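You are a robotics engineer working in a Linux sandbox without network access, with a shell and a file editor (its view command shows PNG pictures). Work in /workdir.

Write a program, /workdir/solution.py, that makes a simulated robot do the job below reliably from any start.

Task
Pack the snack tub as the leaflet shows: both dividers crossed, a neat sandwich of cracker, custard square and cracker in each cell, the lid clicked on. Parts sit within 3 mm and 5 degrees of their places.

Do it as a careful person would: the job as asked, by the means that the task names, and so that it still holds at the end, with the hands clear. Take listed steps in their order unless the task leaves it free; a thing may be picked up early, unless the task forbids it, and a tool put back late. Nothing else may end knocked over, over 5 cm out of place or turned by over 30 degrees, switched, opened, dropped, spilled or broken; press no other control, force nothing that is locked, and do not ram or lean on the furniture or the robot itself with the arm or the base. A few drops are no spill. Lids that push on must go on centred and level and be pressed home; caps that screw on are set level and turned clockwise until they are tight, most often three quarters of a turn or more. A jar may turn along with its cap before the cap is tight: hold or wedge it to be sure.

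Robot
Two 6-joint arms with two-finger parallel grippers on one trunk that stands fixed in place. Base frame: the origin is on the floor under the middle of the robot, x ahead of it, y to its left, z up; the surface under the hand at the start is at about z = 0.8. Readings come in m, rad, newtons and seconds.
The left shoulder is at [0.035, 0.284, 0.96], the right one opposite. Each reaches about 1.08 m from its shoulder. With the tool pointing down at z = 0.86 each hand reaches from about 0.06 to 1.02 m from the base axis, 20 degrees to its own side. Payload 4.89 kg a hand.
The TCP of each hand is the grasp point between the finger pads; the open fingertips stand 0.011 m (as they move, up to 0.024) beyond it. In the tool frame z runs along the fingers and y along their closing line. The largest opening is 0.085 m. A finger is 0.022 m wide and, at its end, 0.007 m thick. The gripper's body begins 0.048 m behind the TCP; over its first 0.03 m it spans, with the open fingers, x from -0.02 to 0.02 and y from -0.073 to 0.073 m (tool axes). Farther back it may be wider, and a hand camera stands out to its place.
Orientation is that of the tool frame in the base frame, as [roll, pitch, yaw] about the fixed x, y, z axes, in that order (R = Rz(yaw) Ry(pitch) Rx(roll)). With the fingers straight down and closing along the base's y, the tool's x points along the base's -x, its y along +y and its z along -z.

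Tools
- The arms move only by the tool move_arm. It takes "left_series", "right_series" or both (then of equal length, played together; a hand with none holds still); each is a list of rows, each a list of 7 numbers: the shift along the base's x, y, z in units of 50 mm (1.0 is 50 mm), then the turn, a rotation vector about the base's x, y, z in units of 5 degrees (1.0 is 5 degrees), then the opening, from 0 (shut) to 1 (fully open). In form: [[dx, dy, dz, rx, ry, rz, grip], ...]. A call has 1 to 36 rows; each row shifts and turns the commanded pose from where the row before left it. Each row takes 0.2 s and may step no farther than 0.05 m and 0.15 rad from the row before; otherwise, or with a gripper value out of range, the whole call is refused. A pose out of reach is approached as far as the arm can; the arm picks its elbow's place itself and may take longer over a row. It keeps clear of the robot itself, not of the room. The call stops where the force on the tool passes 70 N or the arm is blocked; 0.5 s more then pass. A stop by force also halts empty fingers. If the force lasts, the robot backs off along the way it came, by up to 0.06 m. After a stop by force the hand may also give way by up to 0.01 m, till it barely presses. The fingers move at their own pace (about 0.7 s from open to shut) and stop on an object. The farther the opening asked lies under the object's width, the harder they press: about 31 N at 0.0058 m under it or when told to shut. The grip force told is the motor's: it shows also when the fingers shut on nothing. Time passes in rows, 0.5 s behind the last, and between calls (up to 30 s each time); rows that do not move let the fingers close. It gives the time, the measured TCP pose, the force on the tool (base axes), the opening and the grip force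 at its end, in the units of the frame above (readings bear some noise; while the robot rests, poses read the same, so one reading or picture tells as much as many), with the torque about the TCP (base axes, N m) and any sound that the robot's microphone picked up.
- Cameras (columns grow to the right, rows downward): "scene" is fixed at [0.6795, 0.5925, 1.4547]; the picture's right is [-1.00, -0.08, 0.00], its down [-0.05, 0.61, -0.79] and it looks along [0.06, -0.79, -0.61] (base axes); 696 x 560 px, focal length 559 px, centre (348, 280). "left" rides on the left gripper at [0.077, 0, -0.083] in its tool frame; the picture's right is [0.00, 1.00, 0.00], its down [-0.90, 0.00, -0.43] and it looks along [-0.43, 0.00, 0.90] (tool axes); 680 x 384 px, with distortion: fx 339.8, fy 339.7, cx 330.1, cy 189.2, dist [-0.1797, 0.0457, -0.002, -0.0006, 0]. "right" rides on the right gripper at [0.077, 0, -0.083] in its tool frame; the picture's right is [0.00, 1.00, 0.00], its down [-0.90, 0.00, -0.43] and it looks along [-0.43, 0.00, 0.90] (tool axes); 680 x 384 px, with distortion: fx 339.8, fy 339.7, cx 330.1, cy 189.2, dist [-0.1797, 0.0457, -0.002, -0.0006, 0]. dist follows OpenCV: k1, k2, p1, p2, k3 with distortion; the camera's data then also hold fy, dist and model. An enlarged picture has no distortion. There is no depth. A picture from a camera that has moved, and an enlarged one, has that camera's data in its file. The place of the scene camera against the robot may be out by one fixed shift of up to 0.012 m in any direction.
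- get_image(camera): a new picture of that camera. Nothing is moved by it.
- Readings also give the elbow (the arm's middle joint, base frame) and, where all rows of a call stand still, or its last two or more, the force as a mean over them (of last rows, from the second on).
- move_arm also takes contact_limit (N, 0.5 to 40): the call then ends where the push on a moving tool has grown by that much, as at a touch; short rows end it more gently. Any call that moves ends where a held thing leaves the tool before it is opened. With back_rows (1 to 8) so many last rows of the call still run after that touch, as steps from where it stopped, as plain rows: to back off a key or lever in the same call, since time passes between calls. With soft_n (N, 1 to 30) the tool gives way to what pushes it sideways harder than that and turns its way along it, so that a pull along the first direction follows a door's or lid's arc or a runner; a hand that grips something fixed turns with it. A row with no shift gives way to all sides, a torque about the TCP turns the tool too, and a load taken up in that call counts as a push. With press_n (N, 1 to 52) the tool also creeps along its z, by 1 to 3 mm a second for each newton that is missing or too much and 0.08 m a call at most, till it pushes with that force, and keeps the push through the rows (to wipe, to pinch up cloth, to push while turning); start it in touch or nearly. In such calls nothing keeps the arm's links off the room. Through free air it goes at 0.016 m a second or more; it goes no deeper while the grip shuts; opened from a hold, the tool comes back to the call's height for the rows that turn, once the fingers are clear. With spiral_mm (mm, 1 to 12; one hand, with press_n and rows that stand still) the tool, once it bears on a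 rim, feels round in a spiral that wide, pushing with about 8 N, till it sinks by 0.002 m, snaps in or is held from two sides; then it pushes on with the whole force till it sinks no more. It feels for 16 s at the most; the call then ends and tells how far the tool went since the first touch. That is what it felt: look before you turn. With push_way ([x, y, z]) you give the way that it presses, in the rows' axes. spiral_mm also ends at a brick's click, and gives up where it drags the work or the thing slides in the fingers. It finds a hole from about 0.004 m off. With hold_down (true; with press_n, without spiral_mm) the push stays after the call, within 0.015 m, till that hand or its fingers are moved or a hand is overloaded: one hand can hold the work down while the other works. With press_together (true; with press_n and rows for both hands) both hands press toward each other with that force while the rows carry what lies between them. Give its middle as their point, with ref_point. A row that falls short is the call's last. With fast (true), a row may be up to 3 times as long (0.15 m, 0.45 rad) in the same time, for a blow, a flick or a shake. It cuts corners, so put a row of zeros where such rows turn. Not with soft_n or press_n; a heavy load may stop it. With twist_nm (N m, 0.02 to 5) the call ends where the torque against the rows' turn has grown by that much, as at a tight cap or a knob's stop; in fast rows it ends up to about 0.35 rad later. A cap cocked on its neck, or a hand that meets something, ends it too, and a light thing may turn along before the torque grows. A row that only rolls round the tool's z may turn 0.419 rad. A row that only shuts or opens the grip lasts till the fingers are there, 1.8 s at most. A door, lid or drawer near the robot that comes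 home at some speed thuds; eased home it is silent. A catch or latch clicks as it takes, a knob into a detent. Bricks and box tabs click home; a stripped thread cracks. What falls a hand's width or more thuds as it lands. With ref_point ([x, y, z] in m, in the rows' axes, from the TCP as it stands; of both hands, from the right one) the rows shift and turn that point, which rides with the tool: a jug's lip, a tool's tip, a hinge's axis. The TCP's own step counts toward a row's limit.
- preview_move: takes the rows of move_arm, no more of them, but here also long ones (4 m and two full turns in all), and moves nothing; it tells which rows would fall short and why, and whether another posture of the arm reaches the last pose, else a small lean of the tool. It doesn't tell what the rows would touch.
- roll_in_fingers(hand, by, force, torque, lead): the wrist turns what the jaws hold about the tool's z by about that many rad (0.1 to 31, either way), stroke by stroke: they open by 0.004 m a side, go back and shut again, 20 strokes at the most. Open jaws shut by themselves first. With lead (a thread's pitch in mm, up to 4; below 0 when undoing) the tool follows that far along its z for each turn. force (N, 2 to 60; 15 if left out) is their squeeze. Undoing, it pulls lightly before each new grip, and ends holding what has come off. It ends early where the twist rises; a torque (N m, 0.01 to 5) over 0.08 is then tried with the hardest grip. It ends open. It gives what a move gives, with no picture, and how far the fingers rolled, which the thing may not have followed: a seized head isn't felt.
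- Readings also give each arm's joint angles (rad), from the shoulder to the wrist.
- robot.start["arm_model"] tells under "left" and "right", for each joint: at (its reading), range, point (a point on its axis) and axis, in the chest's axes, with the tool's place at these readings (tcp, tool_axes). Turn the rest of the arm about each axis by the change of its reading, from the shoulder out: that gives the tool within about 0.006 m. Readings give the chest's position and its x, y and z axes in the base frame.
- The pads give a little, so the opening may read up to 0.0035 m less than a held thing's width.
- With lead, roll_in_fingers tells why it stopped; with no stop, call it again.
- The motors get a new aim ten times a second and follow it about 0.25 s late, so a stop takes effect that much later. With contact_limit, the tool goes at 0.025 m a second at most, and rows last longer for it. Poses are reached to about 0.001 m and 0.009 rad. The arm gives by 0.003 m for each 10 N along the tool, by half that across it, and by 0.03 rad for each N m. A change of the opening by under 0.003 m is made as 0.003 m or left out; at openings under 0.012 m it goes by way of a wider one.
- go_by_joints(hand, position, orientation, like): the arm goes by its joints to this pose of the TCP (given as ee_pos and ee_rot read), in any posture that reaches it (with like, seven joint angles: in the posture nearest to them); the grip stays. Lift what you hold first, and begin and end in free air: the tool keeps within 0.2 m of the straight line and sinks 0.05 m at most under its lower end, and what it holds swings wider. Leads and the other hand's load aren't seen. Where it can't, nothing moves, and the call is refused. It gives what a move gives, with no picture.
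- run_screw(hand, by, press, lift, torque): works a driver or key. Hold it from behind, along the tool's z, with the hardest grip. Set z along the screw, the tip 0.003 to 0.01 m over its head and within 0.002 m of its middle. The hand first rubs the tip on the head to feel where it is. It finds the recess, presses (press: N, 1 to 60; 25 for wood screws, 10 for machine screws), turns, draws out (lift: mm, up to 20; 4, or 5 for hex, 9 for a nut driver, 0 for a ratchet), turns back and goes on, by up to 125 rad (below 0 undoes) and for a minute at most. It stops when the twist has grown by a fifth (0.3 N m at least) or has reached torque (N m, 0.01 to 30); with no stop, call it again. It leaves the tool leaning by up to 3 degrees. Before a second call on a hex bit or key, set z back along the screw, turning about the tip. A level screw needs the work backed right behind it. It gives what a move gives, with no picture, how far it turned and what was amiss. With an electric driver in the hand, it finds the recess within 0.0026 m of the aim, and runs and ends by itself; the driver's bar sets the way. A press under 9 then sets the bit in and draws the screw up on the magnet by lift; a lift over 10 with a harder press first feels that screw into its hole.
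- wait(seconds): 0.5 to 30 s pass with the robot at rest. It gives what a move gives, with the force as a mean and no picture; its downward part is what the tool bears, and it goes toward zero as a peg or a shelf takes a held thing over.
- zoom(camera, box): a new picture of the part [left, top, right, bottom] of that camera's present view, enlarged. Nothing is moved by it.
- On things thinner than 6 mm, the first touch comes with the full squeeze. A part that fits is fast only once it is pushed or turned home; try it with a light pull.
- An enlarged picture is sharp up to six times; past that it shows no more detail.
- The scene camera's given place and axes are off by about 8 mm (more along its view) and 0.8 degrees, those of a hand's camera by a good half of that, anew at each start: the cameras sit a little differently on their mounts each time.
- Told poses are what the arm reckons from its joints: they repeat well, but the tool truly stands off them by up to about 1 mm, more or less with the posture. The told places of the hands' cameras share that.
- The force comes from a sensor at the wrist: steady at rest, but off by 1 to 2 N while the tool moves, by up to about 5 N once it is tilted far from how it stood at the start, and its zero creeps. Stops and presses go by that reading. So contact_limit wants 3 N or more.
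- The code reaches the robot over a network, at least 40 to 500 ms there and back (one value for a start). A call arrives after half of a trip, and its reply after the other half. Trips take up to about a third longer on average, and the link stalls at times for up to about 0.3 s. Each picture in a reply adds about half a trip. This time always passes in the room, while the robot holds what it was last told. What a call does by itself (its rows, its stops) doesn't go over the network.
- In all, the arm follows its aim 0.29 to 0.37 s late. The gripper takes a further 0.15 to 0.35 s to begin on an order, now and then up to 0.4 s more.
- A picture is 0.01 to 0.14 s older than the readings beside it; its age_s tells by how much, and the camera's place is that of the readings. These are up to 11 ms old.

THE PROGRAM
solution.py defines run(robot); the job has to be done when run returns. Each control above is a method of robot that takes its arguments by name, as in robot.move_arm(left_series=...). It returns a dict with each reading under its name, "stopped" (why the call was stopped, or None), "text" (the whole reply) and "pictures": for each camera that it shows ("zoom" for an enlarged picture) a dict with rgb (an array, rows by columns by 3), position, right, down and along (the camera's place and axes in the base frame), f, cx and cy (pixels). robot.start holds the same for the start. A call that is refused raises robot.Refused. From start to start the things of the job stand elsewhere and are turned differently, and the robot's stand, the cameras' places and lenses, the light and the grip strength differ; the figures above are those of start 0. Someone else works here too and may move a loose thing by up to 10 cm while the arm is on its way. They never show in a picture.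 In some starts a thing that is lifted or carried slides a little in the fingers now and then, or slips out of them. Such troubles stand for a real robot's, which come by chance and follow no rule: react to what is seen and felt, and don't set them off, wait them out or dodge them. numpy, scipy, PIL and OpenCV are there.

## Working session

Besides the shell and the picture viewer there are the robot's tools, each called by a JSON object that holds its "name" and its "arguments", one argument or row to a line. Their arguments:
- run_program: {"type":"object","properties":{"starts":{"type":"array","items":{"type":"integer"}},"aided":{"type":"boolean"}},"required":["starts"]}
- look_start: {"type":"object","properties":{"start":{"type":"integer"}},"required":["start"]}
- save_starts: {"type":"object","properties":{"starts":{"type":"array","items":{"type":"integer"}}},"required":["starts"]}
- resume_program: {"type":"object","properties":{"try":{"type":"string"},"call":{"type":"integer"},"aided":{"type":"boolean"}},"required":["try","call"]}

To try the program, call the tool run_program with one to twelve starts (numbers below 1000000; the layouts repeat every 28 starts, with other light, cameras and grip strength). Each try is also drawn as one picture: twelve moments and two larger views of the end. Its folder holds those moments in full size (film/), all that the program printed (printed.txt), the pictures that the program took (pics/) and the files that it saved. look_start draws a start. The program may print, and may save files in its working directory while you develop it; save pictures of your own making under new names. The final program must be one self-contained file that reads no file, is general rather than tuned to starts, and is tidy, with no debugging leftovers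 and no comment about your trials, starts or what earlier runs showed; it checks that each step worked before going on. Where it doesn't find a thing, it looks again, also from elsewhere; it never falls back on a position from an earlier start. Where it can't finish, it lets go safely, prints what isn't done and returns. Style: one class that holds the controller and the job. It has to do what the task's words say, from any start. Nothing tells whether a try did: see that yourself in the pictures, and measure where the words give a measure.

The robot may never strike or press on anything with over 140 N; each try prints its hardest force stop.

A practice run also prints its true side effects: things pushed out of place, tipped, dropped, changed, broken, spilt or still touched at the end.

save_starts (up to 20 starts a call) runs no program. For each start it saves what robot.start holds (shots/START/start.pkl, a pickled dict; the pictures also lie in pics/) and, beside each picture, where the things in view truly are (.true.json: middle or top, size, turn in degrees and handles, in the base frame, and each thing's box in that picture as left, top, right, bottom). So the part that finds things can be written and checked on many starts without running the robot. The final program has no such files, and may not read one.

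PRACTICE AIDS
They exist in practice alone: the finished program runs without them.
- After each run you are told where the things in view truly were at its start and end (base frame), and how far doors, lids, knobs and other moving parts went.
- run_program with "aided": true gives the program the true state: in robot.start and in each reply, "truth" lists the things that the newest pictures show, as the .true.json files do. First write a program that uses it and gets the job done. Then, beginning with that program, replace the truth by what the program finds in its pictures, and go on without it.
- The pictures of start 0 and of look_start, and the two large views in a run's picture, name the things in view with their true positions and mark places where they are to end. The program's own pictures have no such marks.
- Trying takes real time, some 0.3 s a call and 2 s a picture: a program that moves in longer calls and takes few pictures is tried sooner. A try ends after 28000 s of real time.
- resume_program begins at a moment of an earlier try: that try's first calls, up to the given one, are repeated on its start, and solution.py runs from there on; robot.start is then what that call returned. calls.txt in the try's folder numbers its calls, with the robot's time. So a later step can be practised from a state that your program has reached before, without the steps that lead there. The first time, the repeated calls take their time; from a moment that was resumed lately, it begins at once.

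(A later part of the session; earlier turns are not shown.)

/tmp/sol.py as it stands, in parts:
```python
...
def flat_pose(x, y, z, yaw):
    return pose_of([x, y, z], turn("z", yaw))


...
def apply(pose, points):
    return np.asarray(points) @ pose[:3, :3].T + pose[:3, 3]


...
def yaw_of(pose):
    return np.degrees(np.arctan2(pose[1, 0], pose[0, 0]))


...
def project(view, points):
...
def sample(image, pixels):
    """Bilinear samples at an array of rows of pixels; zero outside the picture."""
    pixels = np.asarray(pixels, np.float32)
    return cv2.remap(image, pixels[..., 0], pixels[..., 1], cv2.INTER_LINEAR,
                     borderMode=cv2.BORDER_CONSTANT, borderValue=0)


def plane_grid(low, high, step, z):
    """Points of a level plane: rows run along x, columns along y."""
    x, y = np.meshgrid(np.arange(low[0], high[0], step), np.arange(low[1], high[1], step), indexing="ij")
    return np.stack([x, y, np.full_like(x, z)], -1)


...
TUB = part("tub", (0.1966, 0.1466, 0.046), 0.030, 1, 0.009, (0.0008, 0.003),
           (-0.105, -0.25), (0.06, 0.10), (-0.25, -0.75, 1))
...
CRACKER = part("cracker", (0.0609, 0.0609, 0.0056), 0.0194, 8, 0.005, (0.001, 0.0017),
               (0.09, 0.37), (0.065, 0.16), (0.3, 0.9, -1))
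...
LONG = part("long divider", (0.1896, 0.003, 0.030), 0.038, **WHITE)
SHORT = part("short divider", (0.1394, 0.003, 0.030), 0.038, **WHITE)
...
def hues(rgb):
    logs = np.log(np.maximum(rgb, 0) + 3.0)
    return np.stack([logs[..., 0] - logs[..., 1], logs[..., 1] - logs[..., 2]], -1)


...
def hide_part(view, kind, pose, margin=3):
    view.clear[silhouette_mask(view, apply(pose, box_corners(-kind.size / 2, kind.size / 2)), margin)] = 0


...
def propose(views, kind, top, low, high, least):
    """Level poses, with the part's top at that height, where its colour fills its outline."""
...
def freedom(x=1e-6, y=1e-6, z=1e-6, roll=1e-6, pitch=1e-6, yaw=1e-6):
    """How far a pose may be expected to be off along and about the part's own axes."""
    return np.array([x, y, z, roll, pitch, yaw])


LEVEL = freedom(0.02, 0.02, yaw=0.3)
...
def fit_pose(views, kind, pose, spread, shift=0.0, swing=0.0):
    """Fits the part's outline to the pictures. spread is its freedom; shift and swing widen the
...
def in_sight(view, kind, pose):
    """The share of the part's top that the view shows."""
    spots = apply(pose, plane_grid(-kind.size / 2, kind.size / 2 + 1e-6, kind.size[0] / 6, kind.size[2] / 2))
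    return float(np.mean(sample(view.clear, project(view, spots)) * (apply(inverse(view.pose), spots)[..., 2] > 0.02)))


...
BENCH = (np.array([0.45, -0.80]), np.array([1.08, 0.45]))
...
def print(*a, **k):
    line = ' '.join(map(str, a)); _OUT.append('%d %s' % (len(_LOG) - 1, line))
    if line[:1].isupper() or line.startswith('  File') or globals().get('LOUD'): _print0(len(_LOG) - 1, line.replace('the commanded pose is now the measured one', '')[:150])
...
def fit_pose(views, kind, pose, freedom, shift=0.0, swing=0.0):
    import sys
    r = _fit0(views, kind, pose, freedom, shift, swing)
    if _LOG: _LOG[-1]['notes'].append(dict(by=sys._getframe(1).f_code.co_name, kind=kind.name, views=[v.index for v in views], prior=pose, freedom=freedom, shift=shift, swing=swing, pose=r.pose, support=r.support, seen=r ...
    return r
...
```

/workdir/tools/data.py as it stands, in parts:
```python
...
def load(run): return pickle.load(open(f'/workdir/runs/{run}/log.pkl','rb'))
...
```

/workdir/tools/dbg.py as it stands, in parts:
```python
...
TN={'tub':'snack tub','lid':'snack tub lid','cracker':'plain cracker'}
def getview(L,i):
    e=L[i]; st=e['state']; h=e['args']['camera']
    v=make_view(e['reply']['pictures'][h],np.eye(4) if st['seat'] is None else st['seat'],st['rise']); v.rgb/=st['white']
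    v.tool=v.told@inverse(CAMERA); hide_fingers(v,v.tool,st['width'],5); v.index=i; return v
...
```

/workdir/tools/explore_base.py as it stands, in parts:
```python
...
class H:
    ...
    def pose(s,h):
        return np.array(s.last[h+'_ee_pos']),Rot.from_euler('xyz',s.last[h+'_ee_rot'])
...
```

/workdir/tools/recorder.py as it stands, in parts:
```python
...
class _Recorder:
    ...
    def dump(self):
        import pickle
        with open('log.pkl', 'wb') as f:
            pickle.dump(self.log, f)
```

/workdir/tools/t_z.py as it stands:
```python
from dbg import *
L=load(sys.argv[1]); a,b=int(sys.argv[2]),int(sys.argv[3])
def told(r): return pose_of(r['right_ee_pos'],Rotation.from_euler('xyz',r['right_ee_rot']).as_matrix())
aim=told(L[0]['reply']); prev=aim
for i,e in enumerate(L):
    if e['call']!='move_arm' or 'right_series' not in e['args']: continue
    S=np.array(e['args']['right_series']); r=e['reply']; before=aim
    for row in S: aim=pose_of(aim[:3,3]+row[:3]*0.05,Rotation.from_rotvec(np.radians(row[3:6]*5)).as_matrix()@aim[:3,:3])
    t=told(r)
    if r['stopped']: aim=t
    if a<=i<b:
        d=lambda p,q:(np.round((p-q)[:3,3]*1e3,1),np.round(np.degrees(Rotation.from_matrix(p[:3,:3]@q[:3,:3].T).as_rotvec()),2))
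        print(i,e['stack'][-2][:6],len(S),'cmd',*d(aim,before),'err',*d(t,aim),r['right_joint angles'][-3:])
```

```bash
cd /workdir/tools; cat > t_x.py <<'EOF'
from dbg import *
L=load(sys.argv[1]); t=0
for i in range(int(sys.argv[2]),int(sys.argv[3])):
    r=L[i]['reply']
    if L[i]['call']=='move_arm': print(i,round(L[i]['args']['right_series'][-1][6]*85,1),round(r['time_s']-t,1),r['right_gripper_width'],r['right_gripper_force'],r['right_wrist_force'],r['right_torque'],r['right_ee_pos'],r.get('heard'),(r['stopped'] or '')[:60]); t=r['time_s']
EOF
python3 t_x.py 027_start6 12 32; python3 - <<'EOF'
import sys; sys.path.insert(0,'/workdir/tools')
from dbg import *
L=load('027_start6'); print(L[23]['reply']['text'][-600:]); print(L[24]['reply']['text'][-600:])
EOF
```

```text
12 58.5 1086.0 0.0583 0.0 [0.5, -1.4, 0.4] [0.18, 0.09, 0.03] [0.7385, -0.3319, 0.8276] None 
13 55.5 1.7 0.0561 1.7 [0.5, -1.6, 0.7] [0.2, 0.09, 0.03] [0.7385, -0.3319, 0.8277] None 
14 55.5 1.1 0.0561 1.8 [0.5, -1.5, 0.7] [0.18, 0.09, 0.04] [0.7385, -0.3319, 0.8277] None 
15 66.0 1.4 0.066 0.1 [0.6, -1.4, 0.4] [0.18, 0.09, 0.03] [0.7385, -0.3319, 0.8277] None 
17 58.0 1.8 0.058 0.1 [0.5, -1.4, 0.3] [0.19, 0.07, 0.03] [0.7385, -0.3319, 0.8277] None 
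18 55.0 1.7 0.0561 2.6 [0.5, -1.5, 0.8] [0.18, 0.1, 0.04] [0.7385, -0.332, 0.8279] None 
19 55.0 1.1 0.0561 2.7 [0.4, -1.8, 1.0] [0.2, 0.08, 0.04] [0.7385, -0.332, 0.8279] None 
20 66.0 1.5 0.0657 0.0 [0.3, -1.4, 0.2] [0.18, 0.06, 0.01] [0.7385, -0.332, 0.8272] None 
22 57.5 1.7 0.0577 0.1 [0.2, -1.4, 0.1] [0.18, 0.02, 0.01] [0.7385, -0.332, 0.8272] None 
23 54.5 1.8 0.0589 0.0 [0.3, -1.6, 0.1] [0.21, 0.04, 0.02] [0.7385, -0.3322, 0.8274] None 
24 54.5 0.6 0.0552 0.0 [0.7, -1.4, 0.0] [0.2, 0.09, 0.02] [0.7385, -0.3322, 0.8271] None stopped in row 1 (right hand): the held thing left the tool;
25 66.0 1.5 0.066 0.1 [0.5, -1.5, -0.1] [0.21, 0.07, 0.02] [0.7385, -0.3322, 0.8271] None 
27 57.0 1.5 0.0573 0.1 [0.6, -1.6, -0.1] [0.22, 0.08, 0.03] [0.7386, -0.3322, 0.8271] None 
28 54.0 1.8 0.0542 0.6 [0.5, -1.5, -0.2] [0.2, 0.08, 0.02] [0.7386, -0.3322, 0.8271] None 
29 54.0 1.0 0.0542 0.8 [0.5, -1.6, -0.1] [0.2, 0.08, 0.02] [0.7386, -0.3322, 0.8271] None 
30 66.0 1.7 0.0663 0.0 [0.4, -1.5, -0.1] [0.21, 0.06, 0.02] [0.7386, -0.3322, 0.8271] None 
 [-0.529, -0.25, 0.0, 1.953, 1.709, 1.573, -0.527]
left_elbow: [-0.0271, 0.361, 1.372]
right_ee_pos: [0.7385, -0.3322, 0.8274]
right_ee_rot: [2.972, 0.092, -2.648]
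right_wrist_force: [0.3, -1.6, 0.1]
right_mean force: [0.29, -1.56, 0.7]
right_torque: [0.21, 0.04, 0.02]
right_gripper_width: 0.0589
right_gripper_force: 0.0
right_joint angles: [-0.138, 0.635, 0.0, 1.578, 2.187, 1.379, -0.642]
right_elbow: [0.311, -0.4479, 1.302]
right joints allow a turn about the tool's z of: [3.665, -2.269]
chest position: [-0.0002, 0.0001, 0.9601]
chest axes: [[1.0, 0.0, 0.0], [0.0, 1.0, 0.0], [0.0, 0.0, 1.0]]
7385, -0.3322, 0.8271]
right_ee_rot: [2.972, 0.094, -2.648]
right_wrist_force: [0.7, -1.4, 0.0]
right_mean force: [0.56, -1.43, 0.01]
right_torque: [0.2, 0.09, 0.02]
right_gripper_width: 0.0552
right_gripper_force: 0.0
right_joint angles: [-0.138, 0.637, 0.0, 1.578, 2.189, 1.379, -0.642]
right_elbow: [0.311, -0.4479, 1.302]
right joints allow a turn about the tool's z of: [3.665, -2.269]
chest position: [-0.0002, 0.0001, 0.9601]
chest axes: [[1.0, 0.0, 0.0], [0.0, 1.0, 0.0], [0.0, 0.0, 1.0]]
stopped in row 1 (right hand): the held thing left the tool; the commanded pose is now the measured one
```

```bash
cd /workdir/tools; python3 t_z.py 026_start1 354 364 | cut -c1-150; python3 t_z.py 026_start1 394 403 | cut -c1-150; python3 t_z.py 026_start1 826 834 | cut -c1-150;  python3 t_z.py 026_start4 396 402 | cut -c1-150
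```

```text
354 travel 25 cmd [ 21. -30.   0.] [   0.   -0. -160.] err [-1.3 -3.2 -1.3] [ 0.06 -0.33 -0.02] [1.819, 1.337, 1.098]
356 travel 10 cmd [-15.  14. -34.] [ -7. -17.  43.] err [-1.4 -3.  -1.7] [-0.06 -0.23 -0.25] [2.119, 1.592, 0.466]
358 travel 7 cmd [  0.  -1. -25.] [ 0.5 -0.   1. ] err [-0.8 -3.1 -1.9] [ 0.02  0.1  -0.25] [2.173, 1.578, 0.445]
360 pick 2 cmd [0. 1. 0.] [-0.5 -0.5 -0. ] err [-0.8 -3.  -1.9] [ 0.29  0.09 -0.32] [2.178, 1.587, 0.449]
361 fetch 5 cmd [ 0.  0. -9.] [0. 0. 0.] err [-0.8 -2.9 -1.7] [ 0.29  0.2  -0.32] [2.196, 1.585, 0.449]
362 pick 1 cmd [-1.3 -2.6 -1.7] [ 0.23  0.03 -0.26] err [0. 0. 0.] [0. 0. 0.] [2.197, 1.587, 0.449]
363 pick 1 cmd [0. 0. 0.] [0. 0. 0.] err [-0.1 -0.4  0.1] [ 0.11 -0.    0.01] [2.197, 1.587, 0.449]
395 travel 10 cmd [-16.  14. -33.] [ -7.24 -16.57  44.52] err [-0.3 -1.1 -0.2] [-0.    0.14  0.37] [2.103, 1.592, 0.429]
397 travel 7 cmd [  0.  -1. -25.] [ 0.5 -0.5  0. ] err [-0.4 -1.1 -0.6] [-0.09  0.35  0.39] [2.166, 1.587, 0.428]
399 pick 2 cmd [0. 0. 0.] [-0.  -0.5 -0. ] err [-0.6 -1.2 -0.5] [-0.04  0.16  0.33] [2.187, 1.588, 0.429]
400 fetch 5 cmd [ 0.  0. -9.] [0. 0. 0.] err [-0.3 -1.1  0. ] [-0.04  0.16  0.33] [2.203, 1.588, 0.429]
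401 pick 1 cmd [0.2 0.1 3.3] [0.07 0.16 0.4 ] err [0. 0. 0.] [0. 0. 0.] [2.196, 1.588, 0.429]
402 pick 1 cmd [0. 0. 0.] [0. 0. 0.] err [0.2 0.1 0.4] [0. 0. 0.] [2.196, 1.588, 0.429]
826 travel 7 cmd [ 16.   8. -35.] [ -0.    4.5 -24. ] err [-1.  -3.  -0.3] [-0.37  0.09  0.06] [1.632, 1.63, 0.73]
828 travel 7 cmd [  1.  -1. -25.] [0.  2.  0.5] err [-0.2 -3.  -0.2] [-0.36 -0.08 -0.09] [1.627, 1.607, 0.716]
830 pick 2 cmd [0. 0. 0.] [0. 0. 0.] err [-0.2 -2.9  0. ] [-0.36 -0.08 -0.09] [1.627, 1.607, 0.716]
831 fetch 4 cmd [ 0.  0. -8.] [0. 0. 0.] err [-0.3 -3.1 -0.1] [-0.36 -0.08 -0.09] [1.648, 1.607, 0.716]
832 pick 1 cmd [0. 0. 0.] [0. 0. 0.] err [-0.3 -3.1  0.1] [-0.24 -0.08 -0.08] [1.648, 1.607, 0.716]
833 pick 4 cmd [ 0.  0. 14.] [0. 0. 0.] err [-0.2 -3.1 -0.1] [-0.36 -0.08 -0.09] [1.613, 1.607, 0.716]
396 travel 7 cmd [  0.   0. -26.] [-0.   1.   0.5] err [ 1.3 -2.4 -1.3] [-0.28  0.15  0.24] [2.066, 1.562, 0.278]
398 pick 2 cmd [ 1. -1.  0.] [ 0.5 -0.  -0.5] err [ 1.5 -2.3 -1.2] [-0.19  0.03  0.09] [2.072, 1.553, 0.283]
399 fetch 5 cmd [ 0.  0. -9.] [0. 0. 0.] err [ 1.3 -2.3 -1.3] [-0.19  0.03  0.09] [2.089, 1.553, 0.283]
400 pick 1 cmd [0. 0. 0.] [0. 0. 0.] err [ 1.3 -2.2 -1. ] [-0.08  0.15  0.15] [2.089, 1.552, 0.283]
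401 pick 4 cmd [ 0.  0. 14.] [0. 0. 0.] err [ 1.4 -2.3 -1.4] [-0.19  0.03  0.15] [2.063, 1.553, 0.283]
```

```bash
cd /workdir/tools; python3 dbg.py 026_start3 fits 36 56 | cut -c1-150 | grep -v IMG | head; python3 - <<'EOF'
import sys; sys.path.insert(0,'/workdir/tools')
from dbg import *
for run in ('026_start3','025_start3'):
    L=load(run); im=[i for i,e in enumerate(L) if 'state' in e]
    for i in im[:26:3]: print(run,i,L[i]['args']['camera'],L[i]['stack'][-3],L[i]['state']['white'].round(3),round(L[i]['state']['rise']*1e3,1))
L=load('026_start3')
for i in range(44,57):
    for n in L[i]['notes']: print(i,n['kind'],round(n['support'],2),round(n['seen'],2),n['pose'][:2,3].round(3),round(yaw_of(n['pose'])))
print([ (i,L[i]['stack'][-3]) for i in range(44,180) if 'state' in L[i]])
EOF
```

```text
      detect tub sup 0.55 str 0.37 seen 0.90 g0.1 [ 0.9359 -0.1164  0.823 ] 92.02 err [0.9 0.6 0. ] y-1 t0/0
      detect tub sup 0.20 str 0.13 seen 0.55 g0.3 [ 0.6921 -0.0322  0.823 ] 92.34 err [-242.9   84.8    0. ] y-1 t0/0
      detect tub sup 0.16 str 0.11 seen 1.00 g-0.0 [0.6892 0.1578 0.823 ] 92.81 err [-245.8  274.8   -0. ] y-0 t0/0
026_start3 7 right scan [1. 1. 1.] 0.0
026_start3 13 right calibrate [1.113 1.    0.873] 0.0
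026_start3 19 right calibrate [1.113 1.    0.873] 0.0
026_start3 26 left scan [1. 1. 1.] 0.0
026_start3 32 left calibrate [1.034 1.    0.926] 0.0
026_start3 38 left calibrate [1.034 1.    0.926] 0.0
026_start3 44 left scan [1.034 1.    0.926] -0.4
026_start3 51 right scan [1.113 1.    0.873] 1.1
026_start3 62 left scan [1.034 1.    0.926] -0.4
025_start3 3 right scan [1. 1. 1.] 0.0
025_start3 9 right calibrate [1.113 1.    0.873] 0.0
025_start3 15 right calibrate [1.113 1.    0.873] 0.0
025_start3 22 left scan [1. 1. 1.] 0.0
025_start3 28 left calibrate [1.034 1.    0.925] 0.0
025_start3 34 left calibrate [1.034 1.    0.925] 0.0
025_start3 40 left scan [1.034 1.    0.925] -0.8
025_start3 47 right scan [1.113 1.    0.873] 0.6
025_start3 53 right look_round [1.113 1.    0.873] 0.6
55 tub 0.55 0.9 [ 0.936 -0.116] 92
55 tub 0.2 0.55 [ 0.692 -0.032] 92
55 tub 0.16 1.0 [0.689 0.158] 93
[(44, 'scan'), (46, 'scan'), (49, 'scan'), (51, 'scan'), (53, 'scan'), (55, 'scan'), (62, 'scan'), (64, 'scan'), (67, 'scan'), (69, 'scan'), (71, 'scan'), (73, 'scan'), (75, 'look_round'), (77, 'look_round'), (79, 'pick'), (81, 'pick'), (86, 'pick'), (88, 'set_down'), (94, 'look_round'), (96, 'look_round'), (98, 'look_round'), (100, 'look_round'), (103, 'look_round'), (105, 'look_round'), (107, 'look_round'), (109, 'look_round'), (111, 'look_round'), (113, 'look_round'), (115, 'look_round'), (117, 'look_round'), (123, 'scan'), (125, 'scan'), (128, 'scan'), (130, 'scan'), (132, 'scan'), (134, 'scan'), (136, 'look_round'), (138, 'look_round'), (140, 'look_round'), (142, 'look_round'), (145, 'look_round'), (147, 'look_round'), (149, 'look_round'), (151, 'look_round'), (153, 'look_round'), (155, 'look_round'), (157, 'look_round'), (159, 'look_round'), (165, 'scan'), (167, 'scan'), (170, 'scan'), (172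, 'scan'), (174, 'scan'), (176, 'scan')]
```

```bash
cd /workdir/tools; python3 dbg.py 026_start3 show 51 53 55 46 103 105
```

```text
(no output)
```

View /workdir/view/a.png

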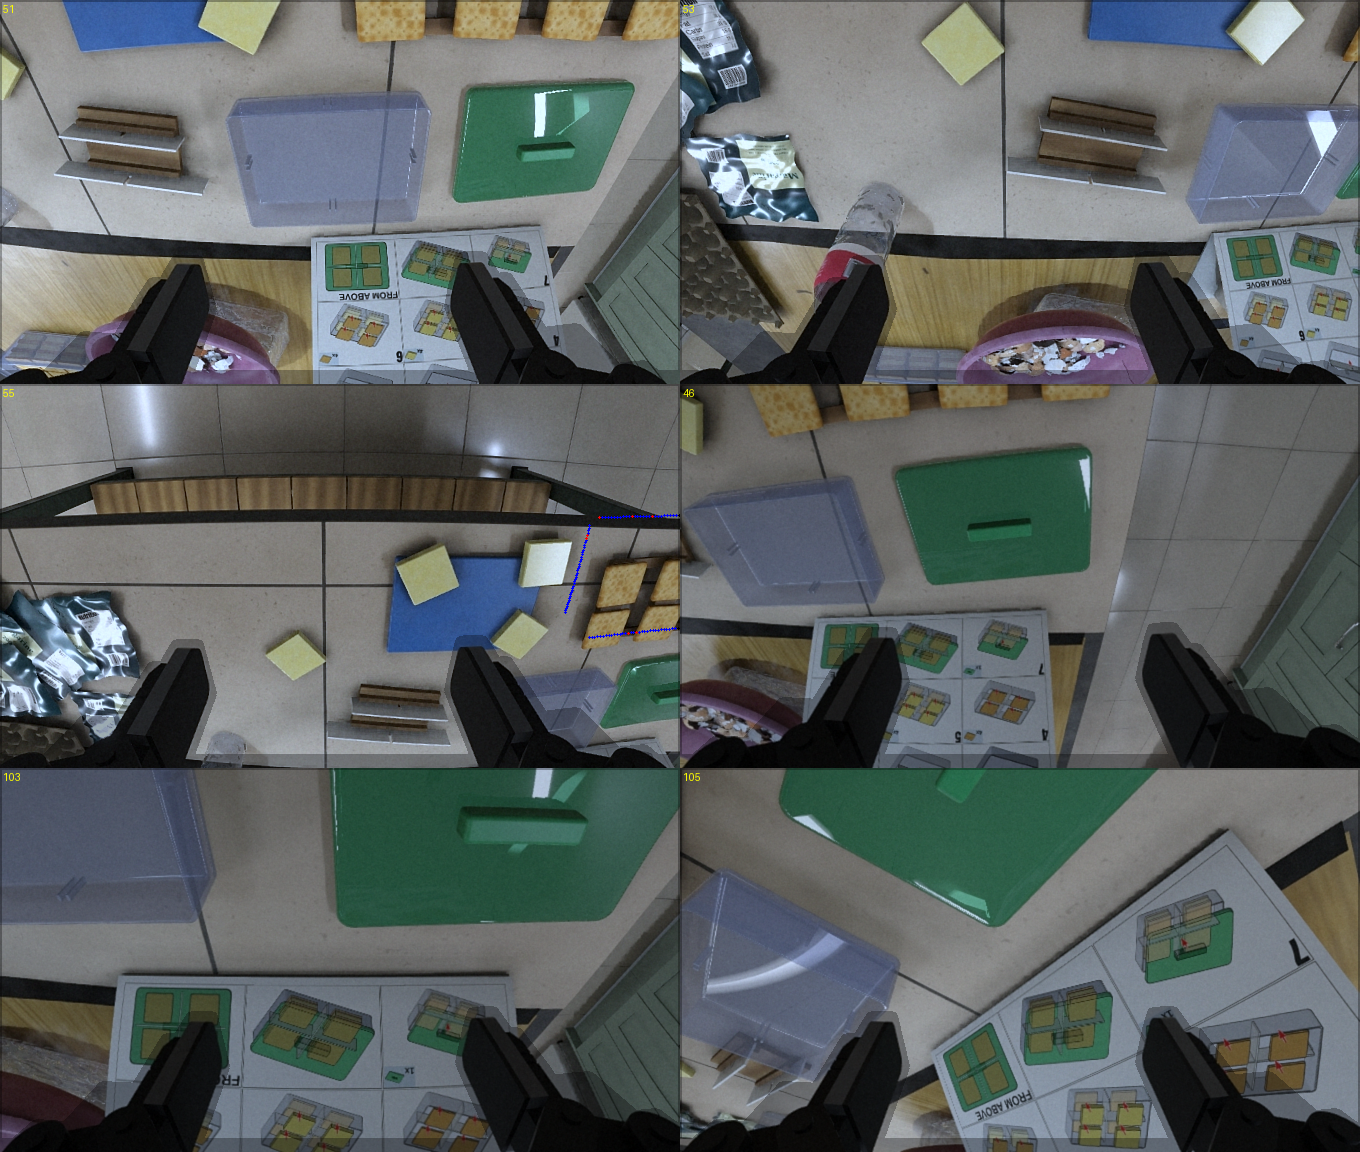

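```bash
cd /workdir/tools; cat > surveys.py <<'EOF'
"""collects all logged surveys into one pickle"""
from dbg import *
import os
out=[]
for run in sorted(os.listdir('../runs')):
    if run<'018' or not os.path.exists(f'../runs/{run}/log.pkl'): continue
    L=load(run); ids=[i for i,e in enumerate(L) if 'state' in e and e['stack'][-3]=='scan' and 'calibrate' not in e['stack']]
    seen=0
    for k in range(0,len(ids)-5,6):
        S=ids[k:k+6]
        if L[S[0]]['state']['seat'] is None or np.allclose(L[S[0]]['state']['seat'],np.eye(4)): continue
        T=[]
        for i in S:
            for t in L[i]['reply'].get('truth') or []:
                if not any(o['name']==t['name'] and np.linalg.norm(np.subtract(o['centre'],t['centre']))<0.003 for o in T): T.append(t)
        if not T: continue
        seen+=1
        if seen>3: break
        out.append(dict(run=run,at=S[-1],L={i:{k:L[i][k] for k in ('state','args','reply')} for i in S},truth=T))
pickle.dump(out,open('/tmp/surveys.pkl','wb')); print(len(out))
EOF
python3 surveys.py; cat > t_sur.py <<'EOF'
from dbg import *
S=pickle.load(open('/tmp/surveys.pkl','rb')); BENCH=(np.array([0.45,-0.80]),np.array([1.08,0.45]))
def one(s):
    views=[getview(s['L'],i) for i in s['L']]; line=s['run']+' %d'%s['at']
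    def true(kind): return [t for t in s['truth'] if t['name']==TN.get(kind.name,kind.name)]
    for kind in (TUB,LONG,SHORT):
        T=true(kind)[0]; c=np.array(T['centre']); line+=' |'+kind.name[:2]
        if kind.thin and c[2]<0.821: line+=' in'; continue
        for sc,p in propose(views,kind,kind.top,*BENCH,0.1 if kind is TUB else 0.4)[:3]:
            sh=[v for v in views if in_sight(v,kind,p)>0.4] or views
            f=fit_pose(sh,kind,p,LEVEL,0.04 if kind is TUB else 0.012,2 if kind.thin else 8)
            line+=' %s%.2f/%.2f'%('*' if np.linalg.norm(f.pose[:2,3]-c[:2])<0.012 else '',sc,f.support)
            if kind is TUB: break
        for v in views: hide_part(v,kind,flat_pose(*c,T['yaw']),4 if kind is TUB else 3)
    return line
if __name__=='__main__':
    from multiprocessing import Pool
    for l in Pool(2).imap(one,S): print(l)
EOF
time python3 t_sur.py
```

```text
Traceback (most recent call last):
  File "/workdir/tools/surveys.py", line 7, in <module>
    L=load(run); ids=[i for i,e in enumerate(L) if 'state' in e and e['stack'][-3]=='scan' and 'calibrate' not in e['stack']]
                                                                    ~~~~~~~~~~^^^^
IndexError: list index out of range
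Traceback (most recent call last):
  File "/workdir/tools/t_sur.py", line 2, in <module>
    S=pickle.load(open('/tmp/surveys.pkl','rb')); BENCH=(np.array([0.45,-0.80]),np.array([1.08,0.45]))
                  ~~~~^^^^^^^^^^^^^^^^^^^^^^^^^
FileNotFoundError: [Errno 2] No such file or directory: '/tmp/surveys.pkl'

real	0m0.492s
user	0m0.631s
sys	0m0.048s
```

```bash
cd /workdir/tools; sed -i "s/e\['stack'\]\[-3\]=='scan'/'scan' in e['stack']/" surveys.py; python3 surveys.py; time python3 t_sur.py
```

```text
48
018_start0 51 |tu *0.66/0.84 |lo *1.26/0.77 0.53/0.77 |sh *1.40/0.87 0.42/0.28 0.41/0.26
018_start0 264 |tu *0.55/0.84 |lo in |sh *1.38/0.83
018_start0 723 |tu *0.26/0.85 |lo in |sh in
018_start19 51 |tu *0.60/0.78 |lo *1.35/0.83 0.53/0.74 0.50/0.31 |sh *1.43/0.99 0.59/0.29 0.50/0.38
018_start19 721 |tu *0.20/0.81 |lo in |sh in
018_start2 51 |tu *0.63/0.84 |lo *1.23/0.61 0.58/0.34 0.44/0.60 |sh *1.02/0.86 0.61/0.50 0.51/0.53
018_start2 414 |tu *0.29/0.80 |lo in |sh in
018_start2 618 |tu *0.27/0.80 |lo in |sh in
019_start10 51 |tu *0.61/0.71 |lo *1.07/0.46 0.63/0.23 0.52/0.39 |sh *1.25/0.48 0.63/0.27 0.51/0.43
019_start10 309 |tu *0.60/0.55 |lo in |sh 0.63/0.13 *0.57/0.45 0.50/0.31
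019_start10 327 |tu *0.60/0.59 |lo in |sh 0.64/0.16 *0.57/0.35 0.51/0.45
019_start13 51 |tu *0.55/0.96 |lo *1.17/0.69 0.42/0.38 |sh *0.96/0.77
019_start13 203 |tu *0.51/0.80 |lo in |sh *0.89/0.84
019_start14 51 |tu *0.64/0.95 |lo *1.39/0.87 0.66/0.55 0.54/0.36 |sh *1.30/1.00 0.63/0.41 0.63/0.53
019_start22 51 |tu *0.61/0.81 |lo *1.34/0.85 0.54/0.34 0.52/0.77 |sh *1.30/0.99 0.64/0.38 0.42/0.30
019_start22 204 |tu 0.48/0.43 |lo 0.51/0.54 |sh in
019_start22 222 |tu 0.49/0.45 |lo 0.51/0.40 |sh in
019_start25 51 |tu *0.60/0.72 |lo *1.41/0.61 0.54/0.59 |sh *1.38/0.69
019_start25 198 |tu *0.56/0.75 |lo in |sh *1.34/0.66
019_start3 51 |tu *0.61/0.69 |lo *1.33/0.44 0.65/0.51 0.44/0.36 |sh *0.80/0.51 0.68/0.53 0.63/0.49
019_start5 51 |tu *0.62/0.96 |lo *1.39/0.66 0.54/0.65 |sh *1.41/0.86 0.50/0.36 0.47/0.36
019_start5 210 |tu *0.53/0.90 |lo in |sh *1.38/0.68
019_start8 51 |tu *0.72/0.86 |lo *1.13/0.56 0.64/0.30 0.62/0.42 |sh *1.25/0.64 0.65/0.43 0.61/0.27
019_start8 561 |tu *0.27/0.80 |lo in |sh in
019_start8 620 |tu *0.29/0.82 |lo in |sh in
020_start0 51 |tu *0.65/0.76 |lo *1.28/0.78 0.52/0.76 |sh *1.39/0.88 0.42/0.27
020_start10 51 |tu *0.61/0.81 |lo *1.13/0.77 0.63/0.30 0.51/0.51 |sh *1.28/0.62 0.62/0.14 0.48/0.40
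020_start22 51 |tu *0.62/0.73 |lo *1.35/0.84 0.54/0.37 0.52/0.81 |sh *1.34/1.00 0.61/0.44 0.44/0.30
020_start3 51 |tu *0.61/0.68 |lo *1.32/0.43 0.66/0.55 0.44/0.49 |sh *0.78/0.48 0.69/0.57 0.53/0.45
022_start10 51 |tu *0.61/0.78 |lo *1.12/0.70 0.69/0.21 0.51/0.44 |sh *1.26/0.52 0.68/0.23 0.60/0.14
022_start22 51 |tu *0.61/0.76 |lo *1.32/0.84 0.56/0.35 0.53/0.78 |sh *1.38/1.00 0.68/0.39
022_start3 51 |tu *0.61/0.72 |lo *1.22/0.47 0.65/0.52 0.43/0.33 |sh 0.70/0.49 *0.67/0.48 0.58/0.58
025_start0 51 |tu *0.66/0.66 |lo *1.27/0.65 0.51/0.65 |sh *1.31/0.77 0.49/0.25 0.41/0.21
025_start10 51 |tu *0.61/0.80 |lo *1.16/0.75 0.69/0.25 0.53/0.58 |sh *1.28/0.69 0.71/0.14 0.51/0.49
025_start22 51 |tu *0.62/0.76 |lo *1.33/0.84 0.53/0.80 0.49/0.34 |sh *1.38/1.00 0.55/0.45 0.41/0.35
025_start3 51 |tu *0.61/0.84 |lo *1.35/0.68 0.67/0.47 0.47/0.36 |sh *0.84/0.83 0.67/0.50 0.58/0.38
026_start1 55 |tu *0.73/0.80 |lo *0.88/0.59 0.67/0.26 0.43/0.38 |sh *0.89/0.50 0.55/0.30 0.42/0.35
026_start1 382 |tu *0.50/0.82 |lo in |sh in
026_start1 421 |tu *0.53/0.80 |lo in |sh in
026_start3 55 |tu *0.61/0.55 |lo *0.78/0.37 0.52/0.44 0.45/0.26 |sh 0.52/0.44 *0.50/0.44 0.45/0.48
026_start3 73 |tu *0.65/0.60 |lo 0.75/0.50 *0.74/0.44 |sh 0.76/0.50 *0.64/0.56 0.53/0.38
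026_start3 134 |tu *0.59/0.68 |lo *0.97/0.49 0.65/0.79 0.44/0.29 |sh *0.73/0.59 0.70/0.21 0.70/0.40
026_start4 55 |tu *0.62/0.94 |lo *1.22/0.84 0.50/0.78 |sh *1.36/0.97
026_start6 55 |tu *0.68/0.70 |lo *1.17/0.64 0.61/0.23 0.43/0.53 |sh *0.98/0.69 0.47/0.24 0.40/0.47
026_start6 573 |tu *0.29/0.80 |lo in |sh in
026_start6 607 |tu *0.26/0.75 |lo in |sh in
026_start7 55 |tu *0.62/0.94 |lo *1.25/0.73 0.52/0.61 |sh *1.31/0.82
026_start9 55 |tu *0.65/0.77 |lo *1.17/0.47 0.54/0.50 0.54/0.31 |sh *1.31/0.58 0.62/0.29 0.51/0.37
real	5m4.615s
user	9m50.998s
sys	0m7.469s
```

```bash
cd /workdir/tools; cat > t_x.py <<'EOF'
from dbg import *
S=pickle.load(open('/tmp/surveys.pkl','rb')); seen=set()
for s in S:
    k=s['run'][4:]
    if k in seen or s['at']>60: continue
    seen.add(k); views=[getview(s['L'],i) for i in s['L']]
    T=[t for t in s['truth'] if t['name']=='long divider'][0]; p=flat_pose(*T['centre'],T['yaw'])
    g=apply(p,plane_grid((-.045,-.02),(.045,.02),.002,-0.005)); H=[]
    for v in views:
        px=project(v,g); ok=sample(v.clear,px)>.99
        if ok.mean()>.9: H.append(np.column_stack([hues(sample(cv2.GaussianBlur(v.rgb,(0,0),1),px))[ok],sample(v.rgb,px)[ok][:,1]/v.light]))
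    H=np.concatenate(H); w=H[H[:,0]>0.1]; print(k,round(len(w)/len(H),2),np.percentile(w,[10,50,90],axis=0).T.round(2).tolist())
for run in ('026_start1','026_start4','026_start7'):
    L=load(run); out=[]
    for i,e in enumerate(L):
        for n in e['notes']:
            if n['by']=='pick' and n['kind']=='cracker' and len(n['views'])==4:
                vs=[getview(L,j) for j in n['views']]; p=n['pose']
                f=fit_pose(vs,CRACKER,flat_pose(*p[:3,3],yaw_of(p)),freedom(.02,.02,.01,yaw=.3))
                out.append('%.1f/%.1f'%((p[2,3]-.8166)*1e3,(f.pose[2,3]-.8166)*1e3))
    print(run,*out)
EOF
python3 t_x.py
```

```text
start0 0.41 [[0.12, 0.16, 0.21], [0.15, 0.21, 0.31], [0.26, 0.46, 0.59]]
start19 0.39 [[0.11, 0.14, 0.2], [0.16, 0.21, 0.32], [0.25, 0.45, 0.6]]
start2 0.38 [[0.12, 0.16, 0.22], [0.14, 0.21, 0.3], [0.26, 0.44, 0.61]]
start10 0.44 [[0.11, 0.14, 0.21], [0.14, 0.19, 0.31], [0.24, 0.45, 0.67]]
start13 0.35 [[0.12, 0.17, 0.25], [0.16, 0.24, 0.42], [0.19, 0.44, 0.54]]
start14 0.47 [[0.13, 0.16, 0.2], [0.16, 0.21, 0.29], [0.27, 0.43, 0.65]]
start22 0.49 [[0.11, 0.15, 0.2], [0.13, 0.18, 0.29], [0.23, 0.45, 0.58]]
start25 0.43 [[0.11, 0.15, 0.21], [0.12, 0.2, 0.36], [0.22, 0.39, 0.58]]
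start3 0.38 [[0.11, 0.16, 0.24], [0.15, 0.22, 0.37], [0.18, 0.36, 0.53]]
start5 0.36 [[0.11, 0.15, 0.21], [0.14, 0.22, 0.31], [0.29, 0.51, 0.63]]
start8 0.4 [[0.12, 0.16, 0.2], [0.14, 0.21, 0.33], [0.21, 0.36, 0.56]]
start1 0.4 [[0.11, 0.14, 0.21], [0.16, 0.2, 0.32], [0.21, 0.53, 0.71]]
start4 0.46 [[0.12, 0.15, 0.21], [0.15, 0.2, 0.3], [0.23, 0.38, 0.61]]
start6 0.33 [[0.11, 0.14, 0.2], [0.16, 0.21, 0.32], [0.22, 0.46, 0.65]]
start7 0.5 [[0.12, 0.16, 0.19], [0.13, 0.2, 0.27], [0.29, 0.49, 0.58]]
start9 0.39 [[0.11, 0.14, 0.21], [0.13, 0.17, 0.29], [0.27, 0.55, 0.69]]
026_start1 0.7/-0.1 0.7/-0.0 0.7/-0.1 0.9/0.3 0.4/-0.1 0.5/-0.3 0.5/0.1 0.8/0.2 0.2/0.4 0.2/-0.2 0.3/0.3
026_start4 0.2/-0.8 -0.1/-0.8 -0.5/-1.1 -0.6/-0.9 -0.2/-0.5 -0.3/-0.8 0.1/-0.7 -0.3/-0.6
026_start7 0.3/-0.3 0.3/-0.6 0.2/-0.6 0.3/-0.3 -0.0/-0.8 -0.5/-0.1 0.4/-0.3 0.1/-0.6
```

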